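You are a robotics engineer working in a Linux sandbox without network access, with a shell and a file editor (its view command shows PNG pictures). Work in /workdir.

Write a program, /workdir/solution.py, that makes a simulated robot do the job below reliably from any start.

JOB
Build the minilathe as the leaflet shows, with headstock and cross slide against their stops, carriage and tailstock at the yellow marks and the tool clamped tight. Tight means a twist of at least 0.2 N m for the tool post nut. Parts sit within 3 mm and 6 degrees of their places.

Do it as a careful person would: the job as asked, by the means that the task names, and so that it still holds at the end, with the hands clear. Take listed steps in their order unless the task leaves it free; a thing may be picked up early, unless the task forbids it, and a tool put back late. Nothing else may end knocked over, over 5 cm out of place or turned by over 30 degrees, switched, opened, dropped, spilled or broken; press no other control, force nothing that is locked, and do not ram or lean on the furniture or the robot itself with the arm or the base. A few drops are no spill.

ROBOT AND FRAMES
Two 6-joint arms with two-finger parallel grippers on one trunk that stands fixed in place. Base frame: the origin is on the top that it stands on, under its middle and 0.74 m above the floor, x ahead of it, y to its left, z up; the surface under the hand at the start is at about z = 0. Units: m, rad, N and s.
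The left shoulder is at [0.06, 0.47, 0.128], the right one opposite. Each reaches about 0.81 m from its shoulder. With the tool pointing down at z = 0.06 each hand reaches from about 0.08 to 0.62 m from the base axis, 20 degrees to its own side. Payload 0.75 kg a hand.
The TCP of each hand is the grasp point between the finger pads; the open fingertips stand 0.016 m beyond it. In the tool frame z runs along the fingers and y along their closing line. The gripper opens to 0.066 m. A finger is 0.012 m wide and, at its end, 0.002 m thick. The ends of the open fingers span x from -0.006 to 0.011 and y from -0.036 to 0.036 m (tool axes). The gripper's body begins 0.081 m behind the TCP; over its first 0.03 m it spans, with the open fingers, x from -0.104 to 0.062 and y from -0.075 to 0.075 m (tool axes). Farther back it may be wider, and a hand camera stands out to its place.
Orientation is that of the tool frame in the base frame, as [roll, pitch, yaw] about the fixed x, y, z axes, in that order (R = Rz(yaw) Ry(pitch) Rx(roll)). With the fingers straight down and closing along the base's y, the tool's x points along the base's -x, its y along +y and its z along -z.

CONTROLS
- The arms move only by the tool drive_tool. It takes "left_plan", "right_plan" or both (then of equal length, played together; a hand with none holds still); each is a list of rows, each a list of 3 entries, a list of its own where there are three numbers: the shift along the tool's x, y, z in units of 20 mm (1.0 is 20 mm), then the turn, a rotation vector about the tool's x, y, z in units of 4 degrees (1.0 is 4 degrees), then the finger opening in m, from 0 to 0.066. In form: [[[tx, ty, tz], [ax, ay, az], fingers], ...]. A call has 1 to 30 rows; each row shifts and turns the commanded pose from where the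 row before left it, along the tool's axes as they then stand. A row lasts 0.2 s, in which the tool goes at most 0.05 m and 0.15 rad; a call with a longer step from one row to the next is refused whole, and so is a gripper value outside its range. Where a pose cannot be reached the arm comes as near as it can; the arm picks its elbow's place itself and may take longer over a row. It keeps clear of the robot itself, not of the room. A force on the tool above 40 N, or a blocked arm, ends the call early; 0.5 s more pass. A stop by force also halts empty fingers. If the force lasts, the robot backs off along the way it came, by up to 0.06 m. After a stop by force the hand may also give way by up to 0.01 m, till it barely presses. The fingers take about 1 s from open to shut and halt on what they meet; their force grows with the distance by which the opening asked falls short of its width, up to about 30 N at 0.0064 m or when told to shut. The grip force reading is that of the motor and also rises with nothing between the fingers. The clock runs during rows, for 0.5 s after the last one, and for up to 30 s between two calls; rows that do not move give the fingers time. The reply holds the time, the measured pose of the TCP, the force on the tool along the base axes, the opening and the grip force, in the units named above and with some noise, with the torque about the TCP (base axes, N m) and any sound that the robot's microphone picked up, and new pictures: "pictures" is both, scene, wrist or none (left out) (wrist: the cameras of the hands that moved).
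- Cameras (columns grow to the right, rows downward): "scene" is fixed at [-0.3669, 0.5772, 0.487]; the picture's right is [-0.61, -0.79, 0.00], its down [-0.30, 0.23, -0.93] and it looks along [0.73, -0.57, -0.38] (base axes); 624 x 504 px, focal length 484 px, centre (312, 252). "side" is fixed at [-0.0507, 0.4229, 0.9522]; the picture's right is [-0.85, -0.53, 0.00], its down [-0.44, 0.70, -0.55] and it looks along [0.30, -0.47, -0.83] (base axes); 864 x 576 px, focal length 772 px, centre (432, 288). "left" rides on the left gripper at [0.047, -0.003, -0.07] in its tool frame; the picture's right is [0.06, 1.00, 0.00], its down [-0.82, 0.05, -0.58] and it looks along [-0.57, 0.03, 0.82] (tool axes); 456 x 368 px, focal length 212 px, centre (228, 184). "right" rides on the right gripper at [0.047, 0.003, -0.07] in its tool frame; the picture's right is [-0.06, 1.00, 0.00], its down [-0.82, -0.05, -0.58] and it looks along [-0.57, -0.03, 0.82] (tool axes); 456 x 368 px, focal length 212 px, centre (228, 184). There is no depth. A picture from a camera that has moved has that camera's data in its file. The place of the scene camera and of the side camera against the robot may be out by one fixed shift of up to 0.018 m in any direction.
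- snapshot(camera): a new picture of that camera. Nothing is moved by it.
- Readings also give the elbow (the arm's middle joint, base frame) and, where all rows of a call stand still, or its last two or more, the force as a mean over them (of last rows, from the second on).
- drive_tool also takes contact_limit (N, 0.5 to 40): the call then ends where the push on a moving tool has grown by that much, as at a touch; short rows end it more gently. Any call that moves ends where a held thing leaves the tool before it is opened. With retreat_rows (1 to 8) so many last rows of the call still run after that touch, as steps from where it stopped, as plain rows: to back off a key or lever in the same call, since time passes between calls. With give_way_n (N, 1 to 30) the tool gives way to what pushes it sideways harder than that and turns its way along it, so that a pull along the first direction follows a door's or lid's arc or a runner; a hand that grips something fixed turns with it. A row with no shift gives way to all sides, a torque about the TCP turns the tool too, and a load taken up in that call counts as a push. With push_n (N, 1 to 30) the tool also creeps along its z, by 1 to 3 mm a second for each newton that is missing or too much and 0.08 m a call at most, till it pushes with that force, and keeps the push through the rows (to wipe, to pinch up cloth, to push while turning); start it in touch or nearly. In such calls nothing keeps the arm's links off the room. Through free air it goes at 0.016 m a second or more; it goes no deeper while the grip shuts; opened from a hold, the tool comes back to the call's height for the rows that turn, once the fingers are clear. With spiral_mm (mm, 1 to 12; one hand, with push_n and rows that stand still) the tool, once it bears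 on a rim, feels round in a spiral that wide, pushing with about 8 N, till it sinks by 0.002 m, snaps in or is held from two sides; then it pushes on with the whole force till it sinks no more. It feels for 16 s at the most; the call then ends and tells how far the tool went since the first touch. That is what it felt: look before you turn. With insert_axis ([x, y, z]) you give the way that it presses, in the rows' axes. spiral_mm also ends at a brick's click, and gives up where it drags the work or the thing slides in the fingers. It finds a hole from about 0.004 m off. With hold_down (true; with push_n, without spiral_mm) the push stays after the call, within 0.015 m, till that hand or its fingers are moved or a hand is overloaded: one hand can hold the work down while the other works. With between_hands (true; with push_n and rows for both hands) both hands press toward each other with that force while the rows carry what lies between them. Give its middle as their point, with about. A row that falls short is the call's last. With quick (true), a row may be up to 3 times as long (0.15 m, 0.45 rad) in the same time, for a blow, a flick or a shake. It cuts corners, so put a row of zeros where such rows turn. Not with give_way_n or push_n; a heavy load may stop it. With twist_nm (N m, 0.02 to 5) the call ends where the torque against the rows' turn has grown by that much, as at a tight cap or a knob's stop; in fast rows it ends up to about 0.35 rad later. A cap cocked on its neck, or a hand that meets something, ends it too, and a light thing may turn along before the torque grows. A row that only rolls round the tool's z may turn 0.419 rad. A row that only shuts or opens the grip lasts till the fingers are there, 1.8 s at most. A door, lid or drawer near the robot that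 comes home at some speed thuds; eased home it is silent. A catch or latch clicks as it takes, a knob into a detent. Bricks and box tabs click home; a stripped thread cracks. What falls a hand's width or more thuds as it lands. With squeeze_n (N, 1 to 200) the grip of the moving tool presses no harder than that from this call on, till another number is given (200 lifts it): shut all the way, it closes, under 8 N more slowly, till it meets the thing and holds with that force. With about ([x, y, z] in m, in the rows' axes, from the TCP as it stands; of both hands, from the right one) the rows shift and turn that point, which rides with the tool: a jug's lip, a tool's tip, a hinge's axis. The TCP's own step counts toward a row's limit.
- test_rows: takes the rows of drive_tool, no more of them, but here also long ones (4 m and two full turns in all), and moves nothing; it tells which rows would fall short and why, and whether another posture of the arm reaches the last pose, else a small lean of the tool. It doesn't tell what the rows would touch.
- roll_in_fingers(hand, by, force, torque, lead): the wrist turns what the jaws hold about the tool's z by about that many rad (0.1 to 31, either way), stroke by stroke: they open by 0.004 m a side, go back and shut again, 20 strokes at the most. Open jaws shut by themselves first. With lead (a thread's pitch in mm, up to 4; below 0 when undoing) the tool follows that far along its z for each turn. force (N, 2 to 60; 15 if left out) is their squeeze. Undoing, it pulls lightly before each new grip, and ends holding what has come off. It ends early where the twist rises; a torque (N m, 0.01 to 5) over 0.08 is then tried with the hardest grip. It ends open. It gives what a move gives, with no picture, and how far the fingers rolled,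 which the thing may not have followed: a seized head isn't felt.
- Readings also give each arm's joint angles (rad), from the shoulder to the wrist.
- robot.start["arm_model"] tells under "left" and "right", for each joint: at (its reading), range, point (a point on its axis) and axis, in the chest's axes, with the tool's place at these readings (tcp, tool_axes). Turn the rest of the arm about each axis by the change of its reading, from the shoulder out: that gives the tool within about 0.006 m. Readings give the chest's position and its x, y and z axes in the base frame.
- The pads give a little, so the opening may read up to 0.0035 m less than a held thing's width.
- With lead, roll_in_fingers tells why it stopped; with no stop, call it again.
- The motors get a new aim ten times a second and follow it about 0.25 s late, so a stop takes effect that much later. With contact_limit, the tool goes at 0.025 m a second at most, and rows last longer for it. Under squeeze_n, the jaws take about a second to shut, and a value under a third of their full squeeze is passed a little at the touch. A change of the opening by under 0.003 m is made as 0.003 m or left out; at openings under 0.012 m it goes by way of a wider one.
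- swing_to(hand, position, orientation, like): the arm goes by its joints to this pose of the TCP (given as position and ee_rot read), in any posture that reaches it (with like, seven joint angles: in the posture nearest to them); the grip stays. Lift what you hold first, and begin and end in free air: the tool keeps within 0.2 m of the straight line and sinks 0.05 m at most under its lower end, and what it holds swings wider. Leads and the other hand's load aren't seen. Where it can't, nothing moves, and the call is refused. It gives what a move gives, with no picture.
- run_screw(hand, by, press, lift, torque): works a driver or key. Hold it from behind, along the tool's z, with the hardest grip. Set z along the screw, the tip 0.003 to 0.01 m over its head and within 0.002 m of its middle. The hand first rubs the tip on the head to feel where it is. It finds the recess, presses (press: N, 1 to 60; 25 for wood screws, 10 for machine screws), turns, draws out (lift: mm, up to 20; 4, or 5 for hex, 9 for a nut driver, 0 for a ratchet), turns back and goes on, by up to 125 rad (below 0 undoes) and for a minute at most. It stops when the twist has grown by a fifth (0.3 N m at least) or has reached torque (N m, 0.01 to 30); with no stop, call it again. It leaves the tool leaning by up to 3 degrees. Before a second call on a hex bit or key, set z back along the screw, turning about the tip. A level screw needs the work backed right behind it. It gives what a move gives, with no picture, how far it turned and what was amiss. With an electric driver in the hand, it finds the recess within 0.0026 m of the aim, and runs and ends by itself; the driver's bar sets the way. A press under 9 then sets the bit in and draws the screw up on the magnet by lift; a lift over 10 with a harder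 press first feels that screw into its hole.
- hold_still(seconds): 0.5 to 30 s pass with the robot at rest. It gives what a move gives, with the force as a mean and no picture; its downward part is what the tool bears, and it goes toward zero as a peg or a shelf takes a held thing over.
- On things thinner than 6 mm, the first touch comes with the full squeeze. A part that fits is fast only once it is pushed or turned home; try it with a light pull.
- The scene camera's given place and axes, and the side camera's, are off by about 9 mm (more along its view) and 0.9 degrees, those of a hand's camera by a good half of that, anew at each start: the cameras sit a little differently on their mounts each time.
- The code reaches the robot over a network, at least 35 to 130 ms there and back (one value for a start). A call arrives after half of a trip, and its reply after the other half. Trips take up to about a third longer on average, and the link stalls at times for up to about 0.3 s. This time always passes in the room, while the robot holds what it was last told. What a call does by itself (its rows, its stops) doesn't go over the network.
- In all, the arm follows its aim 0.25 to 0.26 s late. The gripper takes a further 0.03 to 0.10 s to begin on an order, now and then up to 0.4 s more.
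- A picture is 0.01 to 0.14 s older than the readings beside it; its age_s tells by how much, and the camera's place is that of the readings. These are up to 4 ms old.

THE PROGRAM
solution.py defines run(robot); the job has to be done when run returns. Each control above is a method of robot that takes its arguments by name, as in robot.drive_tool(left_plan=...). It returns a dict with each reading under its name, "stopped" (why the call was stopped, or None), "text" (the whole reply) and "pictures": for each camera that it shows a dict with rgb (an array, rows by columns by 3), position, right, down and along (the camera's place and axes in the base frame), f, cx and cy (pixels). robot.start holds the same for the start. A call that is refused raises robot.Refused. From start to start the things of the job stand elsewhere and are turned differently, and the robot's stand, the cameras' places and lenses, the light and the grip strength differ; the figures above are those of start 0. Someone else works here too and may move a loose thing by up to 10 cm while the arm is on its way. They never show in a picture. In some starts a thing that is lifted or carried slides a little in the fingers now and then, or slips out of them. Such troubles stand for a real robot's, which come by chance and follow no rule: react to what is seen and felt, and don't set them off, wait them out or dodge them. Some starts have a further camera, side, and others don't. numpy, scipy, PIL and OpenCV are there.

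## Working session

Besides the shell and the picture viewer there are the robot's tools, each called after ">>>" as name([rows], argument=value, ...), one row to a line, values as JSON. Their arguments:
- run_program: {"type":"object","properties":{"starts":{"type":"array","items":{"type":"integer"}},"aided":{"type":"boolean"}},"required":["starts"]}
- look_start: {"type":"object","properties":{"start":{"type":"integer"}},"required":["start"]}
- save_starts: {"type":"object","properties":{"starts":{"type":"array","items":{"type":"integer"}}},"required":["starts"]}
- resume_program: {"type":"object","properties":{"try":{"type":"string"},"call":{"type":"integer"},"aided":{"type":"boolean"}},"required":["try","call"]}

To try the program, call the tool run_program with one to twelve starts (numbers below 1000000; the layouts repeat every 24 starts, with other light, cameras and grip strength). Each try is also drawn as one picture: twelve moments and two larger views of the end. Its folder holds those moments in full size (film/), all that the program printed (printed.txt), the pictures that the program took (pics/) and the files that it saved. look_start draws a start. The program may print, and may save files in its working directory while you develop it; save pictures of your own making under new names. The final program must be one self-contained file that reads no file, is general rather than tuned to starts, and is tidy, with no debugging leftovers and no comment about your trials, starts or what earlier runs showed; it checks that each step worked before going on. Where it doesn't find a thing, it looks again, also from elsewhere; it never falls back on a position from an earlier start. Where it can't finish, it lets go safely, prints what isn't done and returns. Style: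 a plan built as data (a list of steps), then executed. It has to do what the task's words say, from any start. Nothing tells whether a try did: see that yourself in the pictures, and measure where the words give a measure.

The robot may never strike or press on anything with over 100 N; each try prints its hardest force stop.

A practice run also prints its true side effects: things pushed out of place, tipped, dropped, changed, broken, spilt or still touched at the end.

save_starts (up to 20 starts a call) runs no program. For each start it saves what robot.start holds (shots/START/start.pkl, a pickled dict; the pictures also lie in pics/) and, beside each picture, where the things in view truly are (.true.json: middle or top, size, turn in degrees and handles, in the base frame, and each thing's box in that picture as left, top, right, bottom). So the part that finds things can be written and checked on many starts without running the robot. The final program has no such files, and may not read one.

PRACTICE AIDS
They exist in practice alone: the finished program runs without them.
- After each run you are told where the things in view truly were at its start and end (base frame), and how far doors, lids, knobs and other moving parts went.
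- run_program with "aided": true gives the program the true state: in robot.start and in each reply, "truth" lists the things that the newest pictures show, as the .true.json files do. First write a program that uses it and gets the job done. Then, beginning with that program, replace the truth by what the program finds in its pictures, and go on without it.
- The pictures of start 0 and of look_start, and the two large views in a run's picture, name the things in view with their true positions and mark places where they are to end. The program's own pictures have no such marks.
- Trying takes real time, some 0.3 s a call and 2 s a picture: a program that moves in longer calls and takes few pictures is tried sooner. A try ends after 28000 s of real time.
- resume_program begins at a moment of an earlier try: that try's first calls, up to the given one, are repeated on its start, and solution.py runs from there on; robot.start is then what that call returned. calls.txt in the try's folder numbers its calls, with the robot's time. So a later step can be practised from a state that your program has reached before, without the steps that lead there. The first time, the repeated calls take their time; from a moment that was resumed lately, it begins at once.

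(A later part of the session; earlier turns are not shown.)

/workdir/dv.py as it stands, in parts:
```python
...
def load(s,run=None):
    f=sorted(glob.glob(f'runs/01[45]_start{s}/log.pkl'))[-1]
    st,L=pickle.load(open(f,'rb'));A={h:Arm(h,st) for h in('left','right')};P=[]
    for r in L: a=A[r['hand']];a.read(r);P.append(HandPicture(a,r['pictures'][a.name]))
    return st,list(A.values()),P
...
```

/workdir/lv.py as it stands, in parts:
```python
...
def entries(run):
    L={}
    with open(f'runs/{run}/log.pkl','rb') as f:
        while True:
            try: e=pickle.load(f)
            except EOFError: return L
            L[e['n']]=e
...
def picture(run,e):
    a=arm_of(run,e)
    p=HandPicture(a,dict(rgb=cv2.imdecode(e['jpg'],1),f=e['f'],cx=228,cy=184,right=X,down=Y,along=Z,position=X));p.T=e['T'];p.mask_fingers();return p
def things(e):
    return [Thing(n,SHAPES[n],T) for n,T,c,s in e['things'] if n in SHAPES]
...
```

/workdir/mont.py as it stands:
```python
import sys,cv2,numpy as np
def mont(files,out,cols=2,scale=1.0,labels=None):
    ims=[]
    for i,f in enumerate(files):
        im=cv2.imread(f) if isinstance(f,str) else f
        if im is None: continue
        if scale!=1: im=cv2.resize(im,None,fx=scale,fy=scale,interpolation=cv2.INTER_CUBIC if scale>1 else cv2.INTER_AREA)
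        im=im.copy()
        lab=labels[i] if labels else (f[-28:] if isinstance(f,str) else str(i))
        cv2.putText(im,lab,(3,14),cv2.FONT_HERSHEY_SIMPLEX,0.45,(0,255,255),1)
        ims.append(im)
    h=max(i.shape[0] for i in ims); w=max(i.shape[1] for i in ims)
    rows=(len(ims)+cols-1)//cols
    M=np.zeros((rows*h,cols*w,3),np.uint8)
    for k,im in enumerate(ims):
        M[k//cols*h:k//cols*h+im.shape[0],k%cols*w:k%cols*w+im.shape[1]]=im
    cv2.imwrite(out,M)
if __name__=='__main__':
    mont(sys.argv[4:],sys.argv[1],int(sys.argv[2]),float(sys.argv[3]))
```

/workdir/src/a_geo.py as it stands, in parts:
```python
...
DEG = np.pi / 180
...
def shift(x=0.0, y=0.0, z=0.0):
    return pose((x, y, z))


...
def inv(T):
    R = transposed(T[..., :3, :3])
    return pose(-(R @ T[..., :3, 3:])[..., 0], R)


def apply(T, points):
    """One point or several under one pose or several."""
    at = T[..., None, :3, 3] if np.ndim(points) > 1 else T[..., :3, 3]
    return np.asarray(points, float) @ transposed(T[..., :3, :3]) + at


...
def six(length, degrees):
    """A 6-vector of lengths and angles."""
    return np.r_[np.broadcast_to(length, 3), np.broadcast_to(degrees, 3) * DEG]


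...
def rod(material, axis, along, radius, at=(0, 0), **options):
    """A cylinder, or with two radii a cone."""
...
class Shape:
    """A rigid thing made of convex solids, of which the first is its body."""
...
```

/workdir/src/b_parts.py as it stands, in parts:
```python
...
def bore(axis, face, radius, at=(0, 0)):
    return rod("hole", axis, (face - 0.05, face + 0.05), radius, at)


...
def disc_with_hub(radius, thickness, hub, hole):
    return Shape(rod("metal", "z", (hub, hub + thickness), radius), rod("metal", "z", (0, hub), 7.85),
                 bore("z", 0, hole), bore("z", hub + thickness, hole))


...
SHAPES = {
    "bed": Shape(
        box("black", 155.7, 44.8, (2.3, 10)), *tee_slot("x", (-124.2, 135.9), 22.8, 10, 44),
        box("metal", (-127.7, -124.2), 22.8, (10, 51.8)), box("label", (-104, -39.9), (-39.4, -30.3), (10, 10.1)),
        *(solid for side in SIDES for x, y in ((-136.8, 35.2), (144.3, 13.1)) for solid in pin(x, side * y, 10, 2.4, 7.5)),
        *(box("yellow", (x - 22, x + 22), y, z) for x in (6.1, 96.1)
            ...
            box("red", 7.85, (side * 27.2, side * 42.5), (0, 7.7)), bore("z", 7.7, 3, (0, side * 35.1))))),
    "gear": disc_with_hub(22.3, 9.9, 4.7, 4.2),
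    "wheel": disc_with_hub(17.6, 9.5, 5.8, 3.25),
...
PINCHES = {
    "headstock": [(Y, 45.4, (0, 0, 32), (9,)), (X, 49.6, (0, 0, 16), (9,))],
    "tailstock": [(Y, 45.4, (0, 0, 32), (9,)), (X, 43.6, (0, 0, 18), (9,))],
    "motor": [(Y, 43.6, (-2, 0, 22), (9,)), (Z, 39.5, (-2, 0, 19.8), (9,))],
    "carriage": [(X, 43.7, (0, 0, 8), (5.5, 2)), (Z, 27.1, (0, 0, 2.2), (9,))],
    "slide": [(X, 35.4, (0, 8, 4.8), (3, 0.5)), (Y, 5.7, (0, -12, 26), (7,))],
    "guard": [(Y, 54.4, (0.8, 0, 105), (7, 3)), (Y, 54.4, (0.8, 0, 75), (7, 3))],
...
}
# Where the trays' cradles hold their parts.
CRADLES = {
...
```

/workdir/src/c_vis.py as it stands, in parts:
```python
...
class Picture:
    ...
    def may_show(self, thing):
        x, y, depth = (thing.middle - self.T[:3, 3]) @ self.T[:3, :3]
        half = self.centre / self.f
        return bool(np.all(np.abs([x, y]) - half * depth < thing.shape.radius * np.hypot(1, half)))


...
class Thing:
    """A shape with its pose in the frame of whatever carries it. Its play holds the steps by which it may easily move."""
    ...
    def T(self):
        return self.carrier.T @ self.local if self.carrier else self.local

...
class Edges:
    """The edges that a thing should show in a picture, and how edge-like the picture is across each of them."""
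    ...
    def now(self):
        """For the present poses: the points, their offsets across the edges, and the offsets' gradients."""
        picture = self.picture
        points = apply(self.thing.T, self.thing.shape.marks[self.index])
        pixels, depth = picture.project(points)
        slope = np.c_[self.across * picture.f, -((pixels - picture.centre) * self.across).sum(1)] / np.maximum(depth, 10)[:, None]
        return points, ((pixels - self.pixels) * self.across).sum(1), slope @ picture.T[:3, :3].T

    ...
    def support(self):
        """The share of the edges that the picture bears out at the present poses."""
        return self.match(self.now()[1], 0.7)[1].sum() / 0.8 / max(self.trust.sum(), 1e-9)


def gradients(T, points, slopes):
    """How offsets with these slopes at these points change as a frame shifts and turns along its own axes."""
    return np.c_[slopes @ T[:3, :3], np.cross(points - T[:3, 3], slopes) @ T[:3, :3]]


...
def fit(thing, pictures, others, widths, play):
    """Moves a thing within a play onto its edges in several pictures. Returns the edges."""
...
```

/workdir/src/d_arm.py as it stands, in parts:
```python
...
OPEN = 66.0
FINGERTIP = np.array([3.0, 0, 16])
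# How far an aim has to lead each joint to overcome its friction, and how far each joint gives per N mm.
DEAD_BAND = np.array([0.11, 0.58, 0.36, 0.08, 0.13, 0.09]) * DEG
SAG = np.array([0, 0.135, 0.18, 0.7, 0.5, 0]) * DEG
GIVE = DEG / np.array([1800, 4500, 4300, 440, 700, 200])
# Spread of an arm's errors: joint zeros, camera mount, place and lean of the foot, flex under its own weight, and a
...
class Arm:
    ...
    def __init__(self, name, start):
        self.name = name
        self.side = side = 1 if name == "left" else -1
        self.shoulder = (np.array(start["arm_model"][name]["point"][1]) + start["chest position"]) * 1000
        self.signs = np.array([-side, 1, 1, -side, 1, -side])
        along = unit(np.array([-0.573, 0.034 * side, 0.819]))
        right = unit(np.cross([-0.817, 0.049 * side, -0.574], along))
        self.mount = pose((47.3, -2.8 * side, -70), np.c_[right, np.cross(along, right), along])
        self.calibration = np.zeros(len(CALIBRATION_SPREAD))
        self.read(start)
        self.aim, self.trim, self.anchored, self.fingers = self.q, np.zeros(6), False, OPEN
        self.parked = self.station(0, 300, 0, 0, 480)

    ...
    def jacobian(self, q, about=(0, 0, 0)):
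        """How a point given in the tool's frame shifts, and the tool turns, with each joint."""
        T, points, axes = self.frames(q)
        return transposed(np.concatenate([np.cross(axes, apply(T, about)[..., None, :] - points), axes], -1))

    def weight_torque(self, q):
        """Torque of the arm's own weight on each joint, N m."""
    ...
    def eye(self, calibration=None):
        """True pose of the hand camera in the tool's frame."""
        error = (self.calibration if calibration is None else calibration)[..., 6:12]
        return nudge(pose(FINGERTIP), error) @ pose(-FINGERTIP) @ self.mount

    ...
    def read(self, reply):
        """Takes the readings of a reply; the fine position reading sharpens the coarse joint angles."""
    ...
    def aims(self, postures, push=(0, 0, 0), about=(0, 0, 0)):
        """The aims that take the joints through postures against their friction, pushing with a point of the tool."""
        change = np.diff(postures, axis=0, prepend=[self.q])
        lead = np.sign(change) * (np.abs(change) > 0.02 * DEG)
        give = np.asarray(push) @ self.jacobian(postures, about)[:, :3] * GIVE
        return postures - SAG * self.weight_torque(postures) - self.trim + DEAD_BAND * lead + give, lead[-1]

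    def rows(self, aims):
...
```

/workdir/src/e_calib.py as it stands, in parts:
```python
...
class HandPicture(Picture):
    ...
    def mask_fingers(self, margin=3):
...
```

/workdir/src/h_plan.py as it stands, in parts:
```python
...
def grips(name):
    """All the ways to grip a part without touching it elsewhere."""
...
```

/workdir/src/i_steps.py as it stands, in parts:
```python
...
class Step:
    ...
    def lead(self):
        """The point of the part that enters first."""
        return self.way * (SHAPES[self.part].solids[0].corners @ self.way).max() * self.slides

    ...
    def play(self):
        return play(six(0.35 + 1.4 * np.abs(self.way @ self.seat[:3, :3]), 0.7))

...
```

View /workdir/v/a.png

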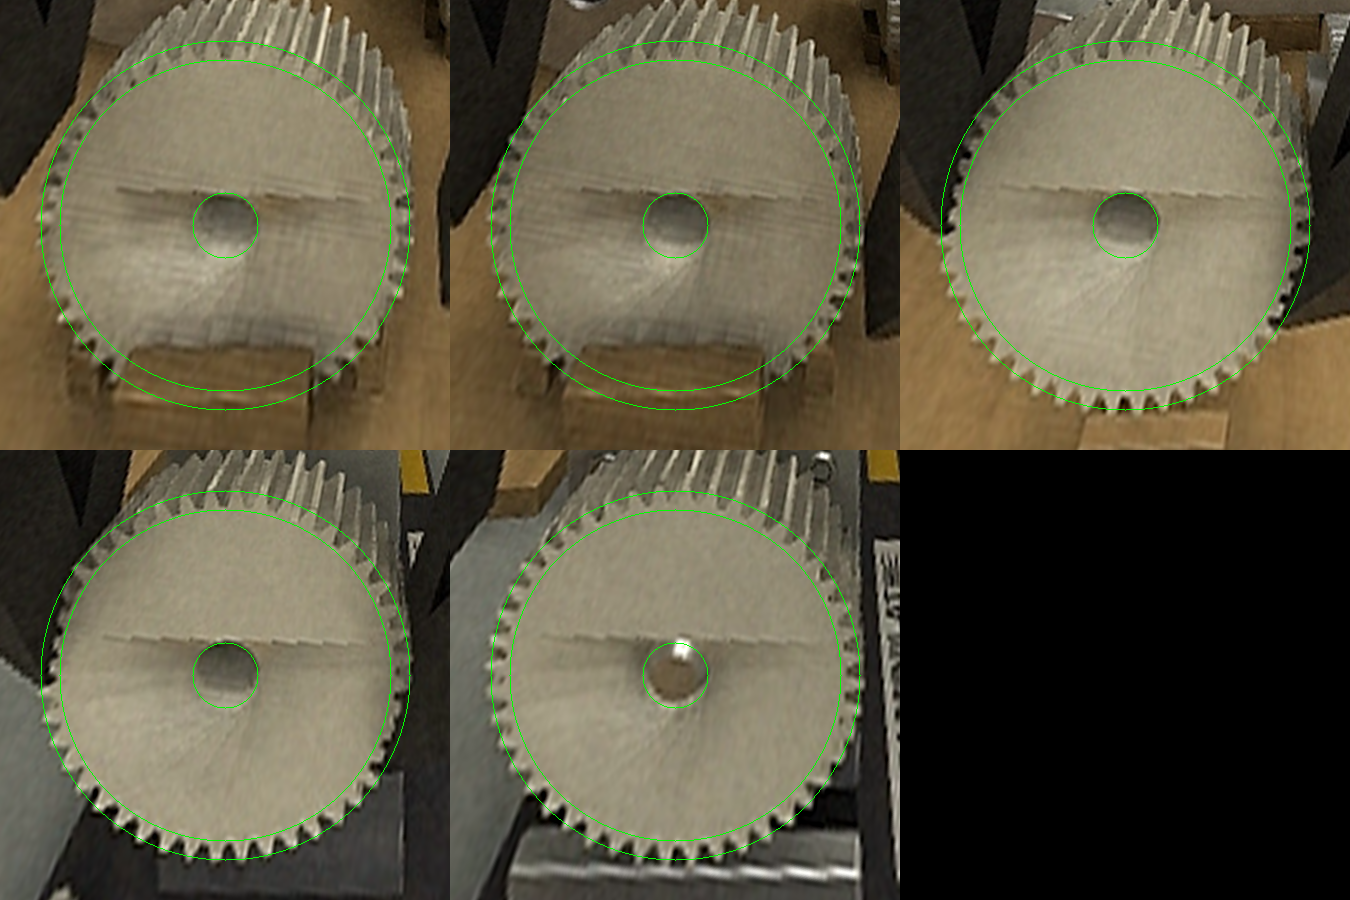

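```bash
cd /workdir && export OMP_NUM_THREADS=1 && cat > t41.py <<'E'
from lv import *
run='016_start2';L=entries(run)
for R in (22.3,22.5,22.7,22.9):
  for boreR in (4.2,None):
    sol=[rod("metal","z",(4.7,14.6),R),rod("metal","z",(0,4.7),7.85)]+([bore("z",14.6,boreR)] if boreR else [])
    sh=Shape(*sol);out=[]
    for n in (96,97,98,99,100,112):
        e=L[n-1];p=picture(run,e);th=things(e);g=[t for t in th if t.name=='gear'][0];h=[t for t in th if t.name=='headstock'][0]
        g.shape=sh;o=[t for t in th if t is not g and p.may_show(t)]
        if not p.may_show(g): continue
        f=fit(g,[p],o,(1.3,1,.7,.7),play(six(2,(0.3,0.3,0))))
        if f: out.append(f"{(apply(inv(h.T)@g.T,(0,0,9))-(-34,0,37.7))} {f[0].support():.2f}")
    print(R,boreR,*out)
E
python3 t41.py
```

```text
22.3 4.2 [-2.66 -0.45  1.08] 0.70 [ 0.6  -0.34  1.28] 0.68 [ 0.7  -0.28  1.1 ] 0.72 [ 0.21 -0.25  1.08] 0.75 [ 0.04 -0.09  1.26] 0.79 [-0.96 -0.14  0.92] 0.87
22.3 None [-2.77 -0.6   1.1 ] 0.79 [ 0.46 -0.42  1.3 ] 0.76 [ 0.58 -0.33  1.12] 0.75 [ 0.19 -0.28  0.94] 0.81 [-0.07 -0.21  1.28] 0.85 [-0.9  -0.01  0.88] 0.90
22.5 4.2 [-2.24 -0.32  0.63] 0.68 [ 1.01 -0.2   0.84] 0.66 [ 1.06 -0.14  0.72] 0.70 [ 0.59 -0.08  0.58] 0.75 [0.46 0.03 0.69] 0.78 [-0.74 -0.16  0.82] 0.86
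22.5 None [-2.31 -0.39  0.64] 0.78 [ 0.91 -0.26  0.84] 0.76 [ 0.97 -0.19  0.7 ] 0.77 [ 0.55 -0.09  0.52] 0.82 [ 0.31 -0.03  0.77] 0.85 [-0.66 -0.12  0.74] 0.89
22.7 4.2 [-1.83 -0.22  0.19] 0.68 [ 1.41 -0.07  0.4 ] 0.67 [ 1.45 -0.03  0.29] 0.69 [1.11 0.09 0.03] 0.76 [0.86 0.15 0.17] 0.82 [-0.61 -0.22  0.77] 0.87
22.7 None [-1.85 -0.26  0.17] 0.78 [ 1.28 -0.14  0.42] 0.77 [ 1.41 -0.07  0.25] 0.74 [1.01 0.07 0.04] 0.79 [0.82 0.09 0.18] 0.84 [-0.66 -0.3   0.83] 0.90
22.9 4.2 [-1.51 -0.07 -0.1 ] 0.69 [ 1.8   0.07 -0.  ] 0.65 [ 1.78  0.11 -0.11] 0.72 [ 1.62  0.24 -0.58] 0.80 [ 1.28  0.32 -0.48] 0.84 [-0.06 -0.26  0.56] 0.87
22.9 None [-1.54 -0.09 -0.15] 0.79 [ 1.68  0.01 -0.  ] 0.75 [ 1.74 -0.   -0.15] 0.75 [ 1.62  0.22 -0.6 ] 0.80 [ 1.22  0.21 -0.38] 0.82 [-0.22 -0.21  0.44] 0.89
```

```bash
cd /workdir && cp -r src old/src5 && python3 - <<'E'
import re
def sub(f,a,b,n=1):
    s=open(f).read()
    assert s.count(a)>=1,(f,a)
    open(f,'w').write(s.replace(a,b) if n==0 else s.replace(a,b,n))
# arm
sub('src/d_arm.py','''# How far an aim has to lead each joint to overcome its friction, and how far each joint gives per N mm.
DEAD_BAND = np.array([0.11, 0.58, 0.36, 0.08, 0.13, 0.09]) * DEG
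SAG = np.array([0, 0.135, 0.18, 0.7, 0.5, 0]) * DEG
''','''# How far an aim has to lead each joint to overcome its friction; how that grows, and how the joint sags, per N m of the
# arm's own weight; and how far the joint gives per N mm of load.
DEAD_BAND = np.array([0.14, 0.19, 0.33, 0.07, 0.07, 0.2]) * DEG
BAND_GROWTH = np.array([0, 0.082, 0, 0, 0, 0]) * DEG
SAG = np.array([0, 0.14, 0.16, 0.7, 0.5, 0]) * DEG
''')
sub('src/d_arm.py','''        self.aim, self.trim, self.anchored, self.fingers = self.q, np.zeros(6), False, OPEN
''','''        self.aim, self.trim, self.anchored, self.fingers, self.load = self.q, np.zeros(6), False, OPEN, 0
''')
sub('src/d_arm.py','''        give = np.asarray(push) @ self.jacobian(postures, about)[:, :3] * GIVE
        return postures - SAG * self.weight_torque(postures) - self.trim + DEAD_BAND * lead + give, lead[-1]
''','''        loads = np.asarray(push) @ self.jacobian(postures, about)[:, :3] + self.load * self.jacobian(postures, FINGERTIP)[:, 2]
        weight = self.weight_torque(postures)
        return postures - SAG * weight - self.trim + (DEAD_BAND + BAND_GROWTH * np.abs(weight)) * lead + GIVE * loads, lead[-1]
''')
sub('src/b_parts.py','''"gear": disc_with_hub(22.3, 9.9, 4.7, 4.2),''','''"gear": disc_with_hub(22.7, 9.9, 4, 4),''')
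sub('src/b_parts.py','''(Y, 5.7, (0, -12, 26), (7,))],''','''(X, 35.4, (0, 24, 4.8), (3, 0.5)), (Y, 5.7, (0, -12, 26), (7,))],''')
sub('src/b_parts.py','''# Where the trays' cradles''','''# The weights of the heavier parts, N.
WEIGHTS = {"headstock": 2.5, "motor": 2.3, "tailstock": 2.2, "chuck": 1.2, "slide": 0.8, "carriage": 0.5, "guard": 0.5}
# Where the trays' cradles''')
E
cat t31.py; cat t29.py; cat t26.py; ls /tmp/*.pkl
```

```text
# offline planning of the whole job on a surveyed layout
from dv import *
from src.i_steps import *
import sys
def scene(s):
    A,P,W=pickle.load(open(f'/tmp/w{s}.pkl','rb'))
    things=[Thing(t.name,SHAPES.get(t.name,t.shape),t.T) for t in W.things]+[Thing(k,SHAPES[k],T) for k,T in pickle.load(open(f'/tmp/found{s}.pkl','rb'))]
    return A,things
def tilt(T): return np.degrees(np.arccos(-T[2,2]))
if __name__=='__main__':
  for s in map(int,sys.argv[1:]):
    A,things=scene(s);msg=f'{s}:';t0=time.time();STATS.clear()
    for st in PLAN:
        onto=[t for t in things if t.name==st.onto][0];part=min((t for t in things if t.name==st.part and not t.carrier),key=lambda t:t.middle[1]);oth=[t for t in things if t is not part];msg+=f' {st.part[:4]}[';start=None
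        for k in range(5):
            src=[Place(from_above(part.T@S),PICK_GAP) for S in symmetries(part.name)] if start is None else [Place(part.T[None],PICK_GAP,0,'slot')]
            tg=seat_places(st,onto,start)
            if k==0:
                near=[(room([t],apply(tg[0].path,part_skin(part.shape)),table=False).min(),t.name) for t in oth if t.name in PINCHES and not t.carrier];b=[n for d,n in near if d<4]
                if b: msg+=f'BLOCK{b}'
            m=plan_move(A,part,src,tg,oth)
            if m is None: msg+='FAIL';break
            msg+=f'{m.arm.name[0].upper()}{tilt(m.source.path[-1]@m.grip.T):.0f}>{tilt(m.target.path[-1]@m.grip.T):.0f}'+(f'c{m.cost:.0f}' if m.cost>9 else '')+' '
            part.local=m.target.path[-1]
            if m.target.kind!='rest':
                start=norm(part.middle-apply(onto.T@st.seat,part.shape.centre))
                if start<1: break
        part.carrier=onto;part.local=st.seat;msg=msg.rstrip()+']'
    print(msg,f'{time.time()-t0:.0f}s',sum(STATS),max(STATS),flush=True)
from dv import *
import sys
ROUNDS=[['slide','headstock','tailstock','motor','carriage','stop','post'],['ring','nut']]
def judge(t,tr):
    c=[(norm(c-t.middle),yaw,tilt) for n,c,yaw,tilt in tr if n==t.name];d=min(c) if c else(0,0,0);tl=np.degrees(np.arccos(np.clip(t.T[2,2],-1,1)));yw=(np.degrees(np.arctan2(t.T[1,0],t.T[0,0]))-d[1]+180)%360-180
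    rnd=t.name in('chuck','gear','wheel','centre','ring','nut');bad=d[0]>9 or(abs(tl-d[2])>4 and not(t.name=='ring' and tl>176)) or(not rnd and d[2]<45 and abs(yw)>6 and not(t.name=='stop' and abs(yw)>174))
    return f'(!d{d[0]:.0f} y{yw:.0f} t{tl:.0f}/{d[2]})' if bad else ''
if __name__=='__main__':
  for s in map(int,sys.argv[1:]):
    A,P,W=pickle.load(open(f'/tmp/w{s}.pkl','rb'));t0=time.time()
    S=Search(P,W.things);room=[t for t in W.things if t.name=='room'][0].T;tr=truth(s);msg=f'{s}';F=[]
    names=sum(ROUNDS,[]);DEBUG.clear()
    places=find_parts(S,names,S.spots((-20,room[1,3]),(room[0,3],room[1,3]+965),30))
    for f in share_out(places,names): t=f.thing;msg+=f' {t.name[:5]}:{f.evidence:.0f}/{f.support:.2f}'+judge(t,tr);F.append((t.name,t.T))
    print(msg,len(DEBUG),f'{time.time()-t0:.1f}s');pickle.dump(F,open(f'/tmp/found{s}.pkl','wb'));pickle.dump((DEBUG,places),open(f'/tmp/dbg{s}.pkl','wb'))
# fixtures + cradles + EKF pass; caches /tmp/w{s}.pkl
from dv import *
import sys
FIX=[("leaflet",(460,620),(-220,80),12),("bed",(80,480),(-380,120),180),("left tray",(200,450),(80,280),24),("right tray",(200,450),(-540,-320),24),("back tray",(380,540),(-320,-40),24)]
for s in map(int,sys.argv[1:]):
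    A,P,cov=prepared(s);t0=time.time();known=[Thing('foot',ARM_FOOT,shift(*a.shoulder[:2])) for a in A]+[Thing('trunk',TRUNK,shift())]
    W=World(A,cov)
    for t in known: W.put(t,t.T,six(0,0))
    S=Search(P,known);msg=f'{s} ';F=[]
    for n,*r in FIX:
        t=find_fixture(S,n,*r).thing
        if n!='leaflet': F.append(t)
        S.explain(t);W.put(t,t.T,six((2,2,0),(0,0,1))*(t in F))
    N=[];t=find_room(S);W.put(t,t.T,six(0,0));msg+=f'room {t.T[:2,3].round()}'
    for tray in F[1:]:
        for n,L in CRADLES[tray.name]:
            f=S.polish(n,tray.T@L,S.views_of(apply(tray.T@L,SHAPES[n].centre),8));t,e=f.thing,f.evidence;W.put(t,t.T,six(1.5,3));N.append((t,tray,L,e))
    t1=time.time();sup={}
    for p in P:
        for t,v in W.see(p,F+[n[0] for n in N]).items(): sup.setdefault(t,[]).append(v)
    for a in A: W.change_posture(a,a.q+9)
    for p in P: p.T=p.arm.camera(p.q)
    tr=truth(s);b=[x for x in tr if x[0]=='bed'][0]
    print(msg,'t %.1f %.1f'%(t1-t0,time.time()-t1),'bed err',F[0].T[:2,3]-b[1][:2],'%.2f'%((rotvec(F[0].T)[2]/DEG-b[2]+180)%360-180),' '.join('%.2f'%np.median(sup[t]) for t in F))
    0 and print('   ',' '.join(f'{t.name} e{e:.0f} s{np.median(sup.get(t,0)):.2f} {apply(inv(tray.T@L)@t.T,t.shape.centre)-t.shape.centre}' for t,tray,L,e in N))
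    pickle.dump((A,P,W),open(f'/tmp/w{s}.pkl','wb'))
/tmp/dbg0.pkl
/tmp/dbg1.pkl
/tmp/dbg10.pkl
/tmp/dbg13.pkl
/tmp/dbg17.pkl
/tmp/dbg2.pkl
/tmp/dbg3.pkl
/tmp/dbg4.pkl
/tmp/dbg5.pkl
/tmp/dbg6.pkl
/tmp/dbg7.pkl
/tmp/dbg8.pkl
/tmp/found0.pkl
/tmp/found1.pkl
/tmp/found10.pkl
/tmp/found13.pkl
/tmp/found17.pkl
/tmp/found2.pkl
/tmp/found3.pkl
/tmp/found4.pkl
/tmp/found5.pkl
/tmp/found6.pkl
/tmp/found7.pkl
/tmp/found8.pkl
/tmp/prep0.pkl
/tmp/prep1.pkl
/tmp/prep10.pkl
/tmp/prep13.pkl
/tmp/prep17.pkl
/tmp/prep2.pkl
/tmp/prep3.pkl
/tmp/prep4.pkl
/tmp/prep5.pkl
/tmp/prep6.pkl
/tmp/prep7.pkl
/tmp/prep8.pkl
/tmp/w0.pkl
/tmp/w1.pkl
/tmp/w10.pkl
/tmp/w13.pkl
/tmp/w17.pkl
/tmp/w2.pkl
/tmp/w3.pkl
/tmp/w4.pkl
/tmp/w5.pkl
/tmp/w6.pkl
/tmp/w7.pkl
/tmp/w8.pkl
```

```bash
cd /workdir && export OMP_NUM_THREADS=1 && cat > t42.py <<'E'
from lv import *
import time
run='016_start2';L=entries(run);pic=picture(run,L[80])
def held_play(T): return play(six((1.2,0.3,1.2),(1.5,3,1.5)),T)
def blur(name,T,width,picture):
    view,part=copy(picture),Thing(name,SHAPES[name],shift(z=1000))
    view.width,view.usable,view.T=width,view.usable.copy(),part.T@T@picture.arm.eye()
    view.mask_fingers()
    edges=Edges(view,part,[part],0);points,_,slopes=edges.now();P=held_play(T)
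    J=gradients(part.T,points,slopes)@P
    C=P@np.linalg.inv(np.eye(6)+J.T*edges.trust@J/np.hypot(1,edges.trust.sum()/50))@P.T
    return np.sqrt(np.trace(C[:3,:3])),edges.trust.sum()
for name in PINCHES:
    t0=time.time();G=grips(name);B=np.array([blur(name,g.T,g.width,pic) for g in G])
    print(name,len(G),np.percentile(B[:,0],[0,25,50,75,100]),np.percentile(B[:,1],[0,50,100]),round(time.time()-t0,1))
    if name in('guard',): print([(round(np.degrees(np.arctan2(g.T[0,2],-g.T[2,2]))),int(np.sign(g.T[1,1])),round(b[0],1)) for g,b in zip(G,B) if g.cost==0 and abs(g.T[2,2])>.4])
E
python3 t42.py
```

```text
headstock 82 [0.1  0.17 0.19 0.22 0.43] [110.1 281.9 418.6] 0.6
tailstock 84 [0.1  0.18 0.21 0.25 0.7 ] [118.3  264.45 377.1 ] 0.5
motor 96 [0.17 0.24 0.26 0.31 0.47] [ 58.8 293.9 446.6] 0.6
carriage 132 [0.17 0.2  0.22 0.25 0.61] [ 67.9 235.1 354.6] 1.0
slide 212 [0.16 0.21 0.24 0.31 0.95] [ 22.3 155.7 306.6] 1.2
guard 159 [0.19 0.33 0.45 0.69 4.97] [ 31.5 218.  436.7] 0.9
[(180, -1, np.float64(2.5)), (-135, -1, np.float64(1.1)), (-120, -1, np.float64(0.7)), (-60, -1, np.float64(0.7)), (-45, -1, np.float64(0.8)), (-30, -1, np.float64(0.3)), (-15, -1, np.float64(0.3)), (0, -1, np.float64(0.4)), (15, -1, np.float64(0.5)), (30, -1, np.float64(4.4)), (45, -1, np.float64(0.6)), (60, -1, np.float64(0.4)), (120, -1, np.float64(0.4)), (135, -1, np.float64(0.4)), (150, -1, np.float64(0.4)), (180, 1, np.float64(2.5)), (120, 1, np.float64(0.7)), (60, 1, np.float64(0.7)), (45, 1, np.float64(0.8)), (30, 1, np.float64(0.3)), (15, 1, np.float64(0.3)), (0, 1, np.float64(0.4)), (-15, 1, np.float64(0.7)), (-30, 1, np.float64(4.5)), (-45, 1, np.float64(0.5)), (-60, 1, np.float64(0.4)), (-120, 1, np.float64(0.4)), (-135, 1, np.float64(0.4)), (-150, 1, np.float64(0.5))]
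gear 96 [0.26 0.32 0.39 0.48 0.69] [ 46.4 102.2 139.5] 0.4
wheel 96 [0.32 0.37 0.49 0.6  0.69] [ 44.7  82.  114.9] 0.4
chuck 96 [0.23 0.26 0.28 0.33 0.71] [ 43.   90.6 153.3] 0.4
centre 96 [0.41 0.53 0.6  0.68 1.57] [20.1 57.5 77. ] 0.4
post 192 [0.35 0.41 0.48 0.62 1.18] [ 23.1  93.7 191.6] 0.8
tool 144 [0.37 0.57 0.68 0.94 1.52] [  7.5   45.55 116.8 ] 0.5
ring 96 [0.36 0.44 0.57 0.77 0.99] [30.8 67.9 80.6] 0.3
nut 96 [0.46 0.51 0.6  0.73 0.87] [38.4  63.15 81.8 ] 0.4
stop 240 [0.2  0.33 0.39 0.49 2.06] [ 34.8  92.  155.3] 0.8
```

```bash
cd /workdir && export OMP_NUM_THREADS=1 && python3 lv.py 016_start2 153 159 160 162 -S 1.3 -c 2
```

```text
(no output)
```

View /workdir/v/a.png

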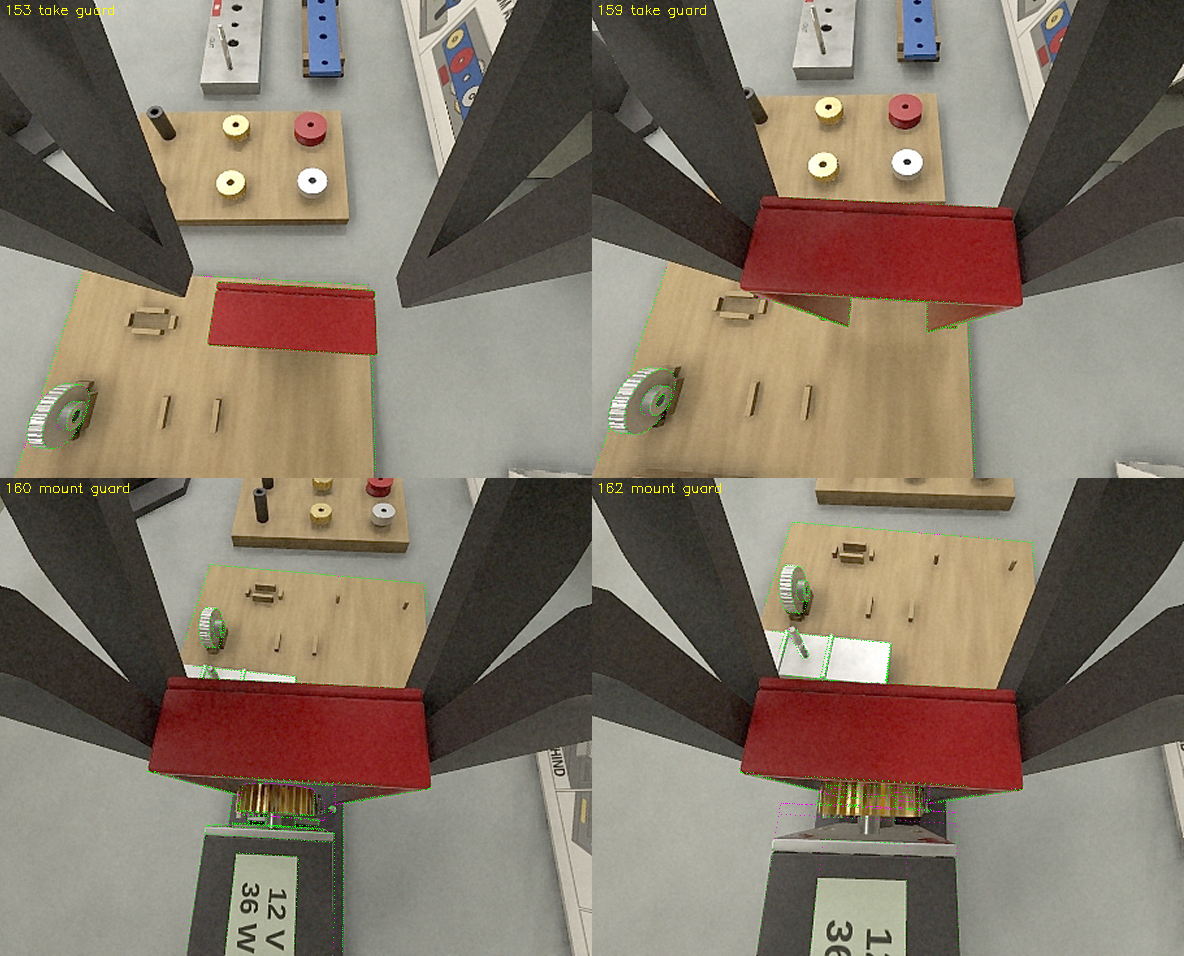

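```bash
cd /workdir && export OMP_NUM_THREADS=1 && cat > t43.py <<'E'
from lv import *
run='016_start2';L=entries(run)
for n in (150,151,152,153,158,159,160,161,162):
    e=L[n-1];d={t[0]:t for t in e['things']}
    print(n,[(k,(inv(d['bed'][1])@d[k][1])[:3,3].round(1),d[k][2],d[k][3] and round(d[k][3],2)) for k in('headstock','motor','guard')])
E
python3 t43.py; python3 lv.py 016_start2 160 162 -S 3 -z 2 -y 100 -c 2
```

```text
150 [('headstock', array([-98.2,   0.5,  44.3]), 'bed', None), ('motor', array([-98.6,   0.5, 100.9]), 'left', np.float64(0.92)), ('guard', array([-343.9,   71.5,   12.3]), None, None)]
151 [('headstock', array([-98.3,   0.6,  44.1]), 'bed', None), ('motor', array([-98.3,   0.6, 100. ]), 'headstock', np.float64(0.92)), ('guard', array([-343.8,   71.5,   12.3]), None, None)]
152 [('headstock', array([-98.4,   0.6,  44.6]), 'bed', np.float64(0.92)), ('motor', array([-98.1,   0.7,  99.9]), 'headstock', np.float64(0.95)), ('guard', array([-343.5,   72. ,   12.3]), None, np.float64(0.9))]
153 [('headstock', array([-98.4,   0.6,  44.6]), 'bed', None), ('motor', array([-98.1,   0.7,  99.9]), 'headstock', None), ('guard', array([-343.6,   72. ,   12.3]), None, np.float64(0.98))]
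158 [('headstock', array([-98.4,   0.6,  44.6]), 'bed', None), ('motor', array([-98.1,   0.7,  99.9]), 'headstock', None), ('guard', array([-343.7,   71.5,   19.4]), 'left', np.float64(0.89))]
159 [('headstock', array([-98.4,   0.6,  44.6]), 'bed', None), ('motor', array([-98.1,   0.7,  99.9]), 'headstock', None), ('guard', array([-342.5,   70.7,   40.5]), 'left', np.float64(0.91))]
160 [('headstock', array([-98.1,   0.6,  44.5]), 'bed', np.float64(0.8)), ('motor', array([-97.9,   0.8,  99.7]), 'headstock', np.float64(0.84)), ('guard', array([-148.7,    6.9,   56.5]), 'left', np.float64(0.91))]
161 [('headstock', array([-98.2,   0.6,  44.5]), 'bed', np.float64(0.33)), ('motor', array([-98.2,   0.7,  99.5]), 'headstock', np.float64(0.46)), ('guard', array([-142.2,    3.2,   34.1]), 'left', np.float64(0.91))]
162 [('headstock', array([-98.2,   0.6,  44.5]), 'bed', np.float64(0.45)), ('motor', array([-98.1,   0.7,  99.5]), 'headstock', np.float64(0.52)), ('guard', array([-139.1,    4.2,   27.1]), 'left', np.float64(0.85))]
```

View /workdir/v/a.png

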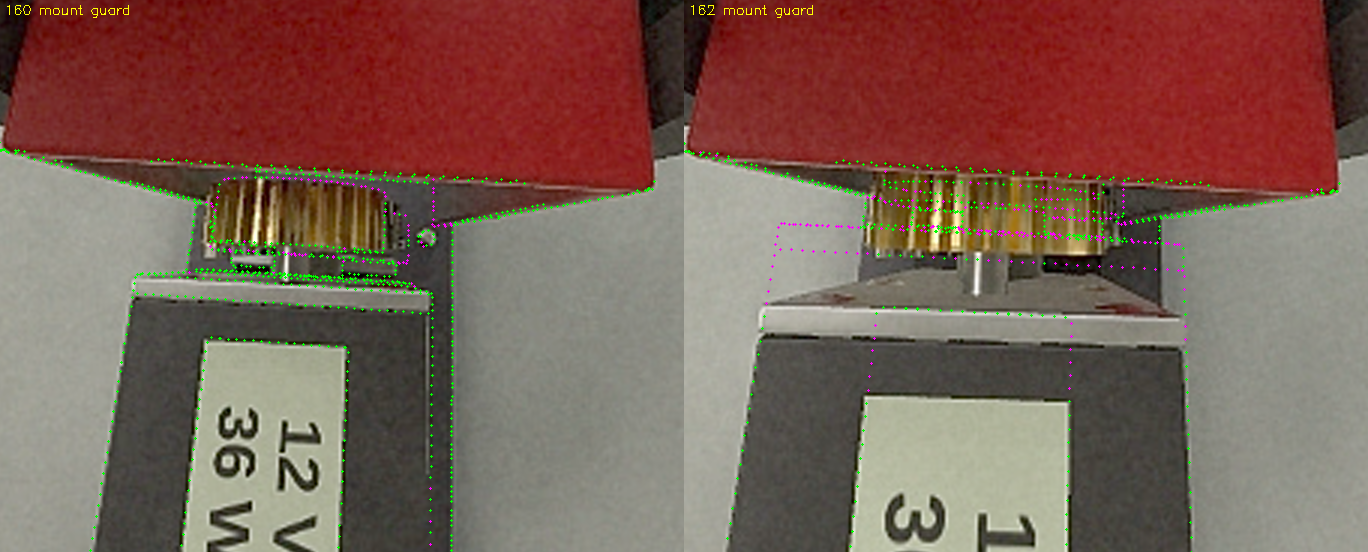

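```bash
cd /workdir && export OMP_NUM_THREADS=1 && ls runs/016_start2 | head -30; sed -n 190,200p runs/016_start2/calls.txt | cut -c1-260; python3 lv.py 016_start2 160r 161 163 165 -S 1.5 -c 2
```

```text
calls.txt
ck120.pkl
ck135.pkl
ck160.pkl
ck184.pkl
ck201.pkl
ck210.pkl
ck228.pkl
ck240.pkl
ck241.pkl
ck242.pkl
ck243.pkl
ck244.pkl
ck245.pkl
ck66.pkl
ck95.pkl
film
film.png
log.pkl
pics
printed.txt
solution.py
start.pkl
190 561.4 s drive_tool
191 562.6 s drive_tool
192 564.1 s drive_tool
193 567.7 s drive_tool
194 569.4 s drive_tool
195 570.8 s drive_tool
196 572.0 s drive_tool
197 575.2 s drive_tool
198 576.5 s drive_tool
199 577.7 s drive_tool
200 580.5 s drive_tool
```

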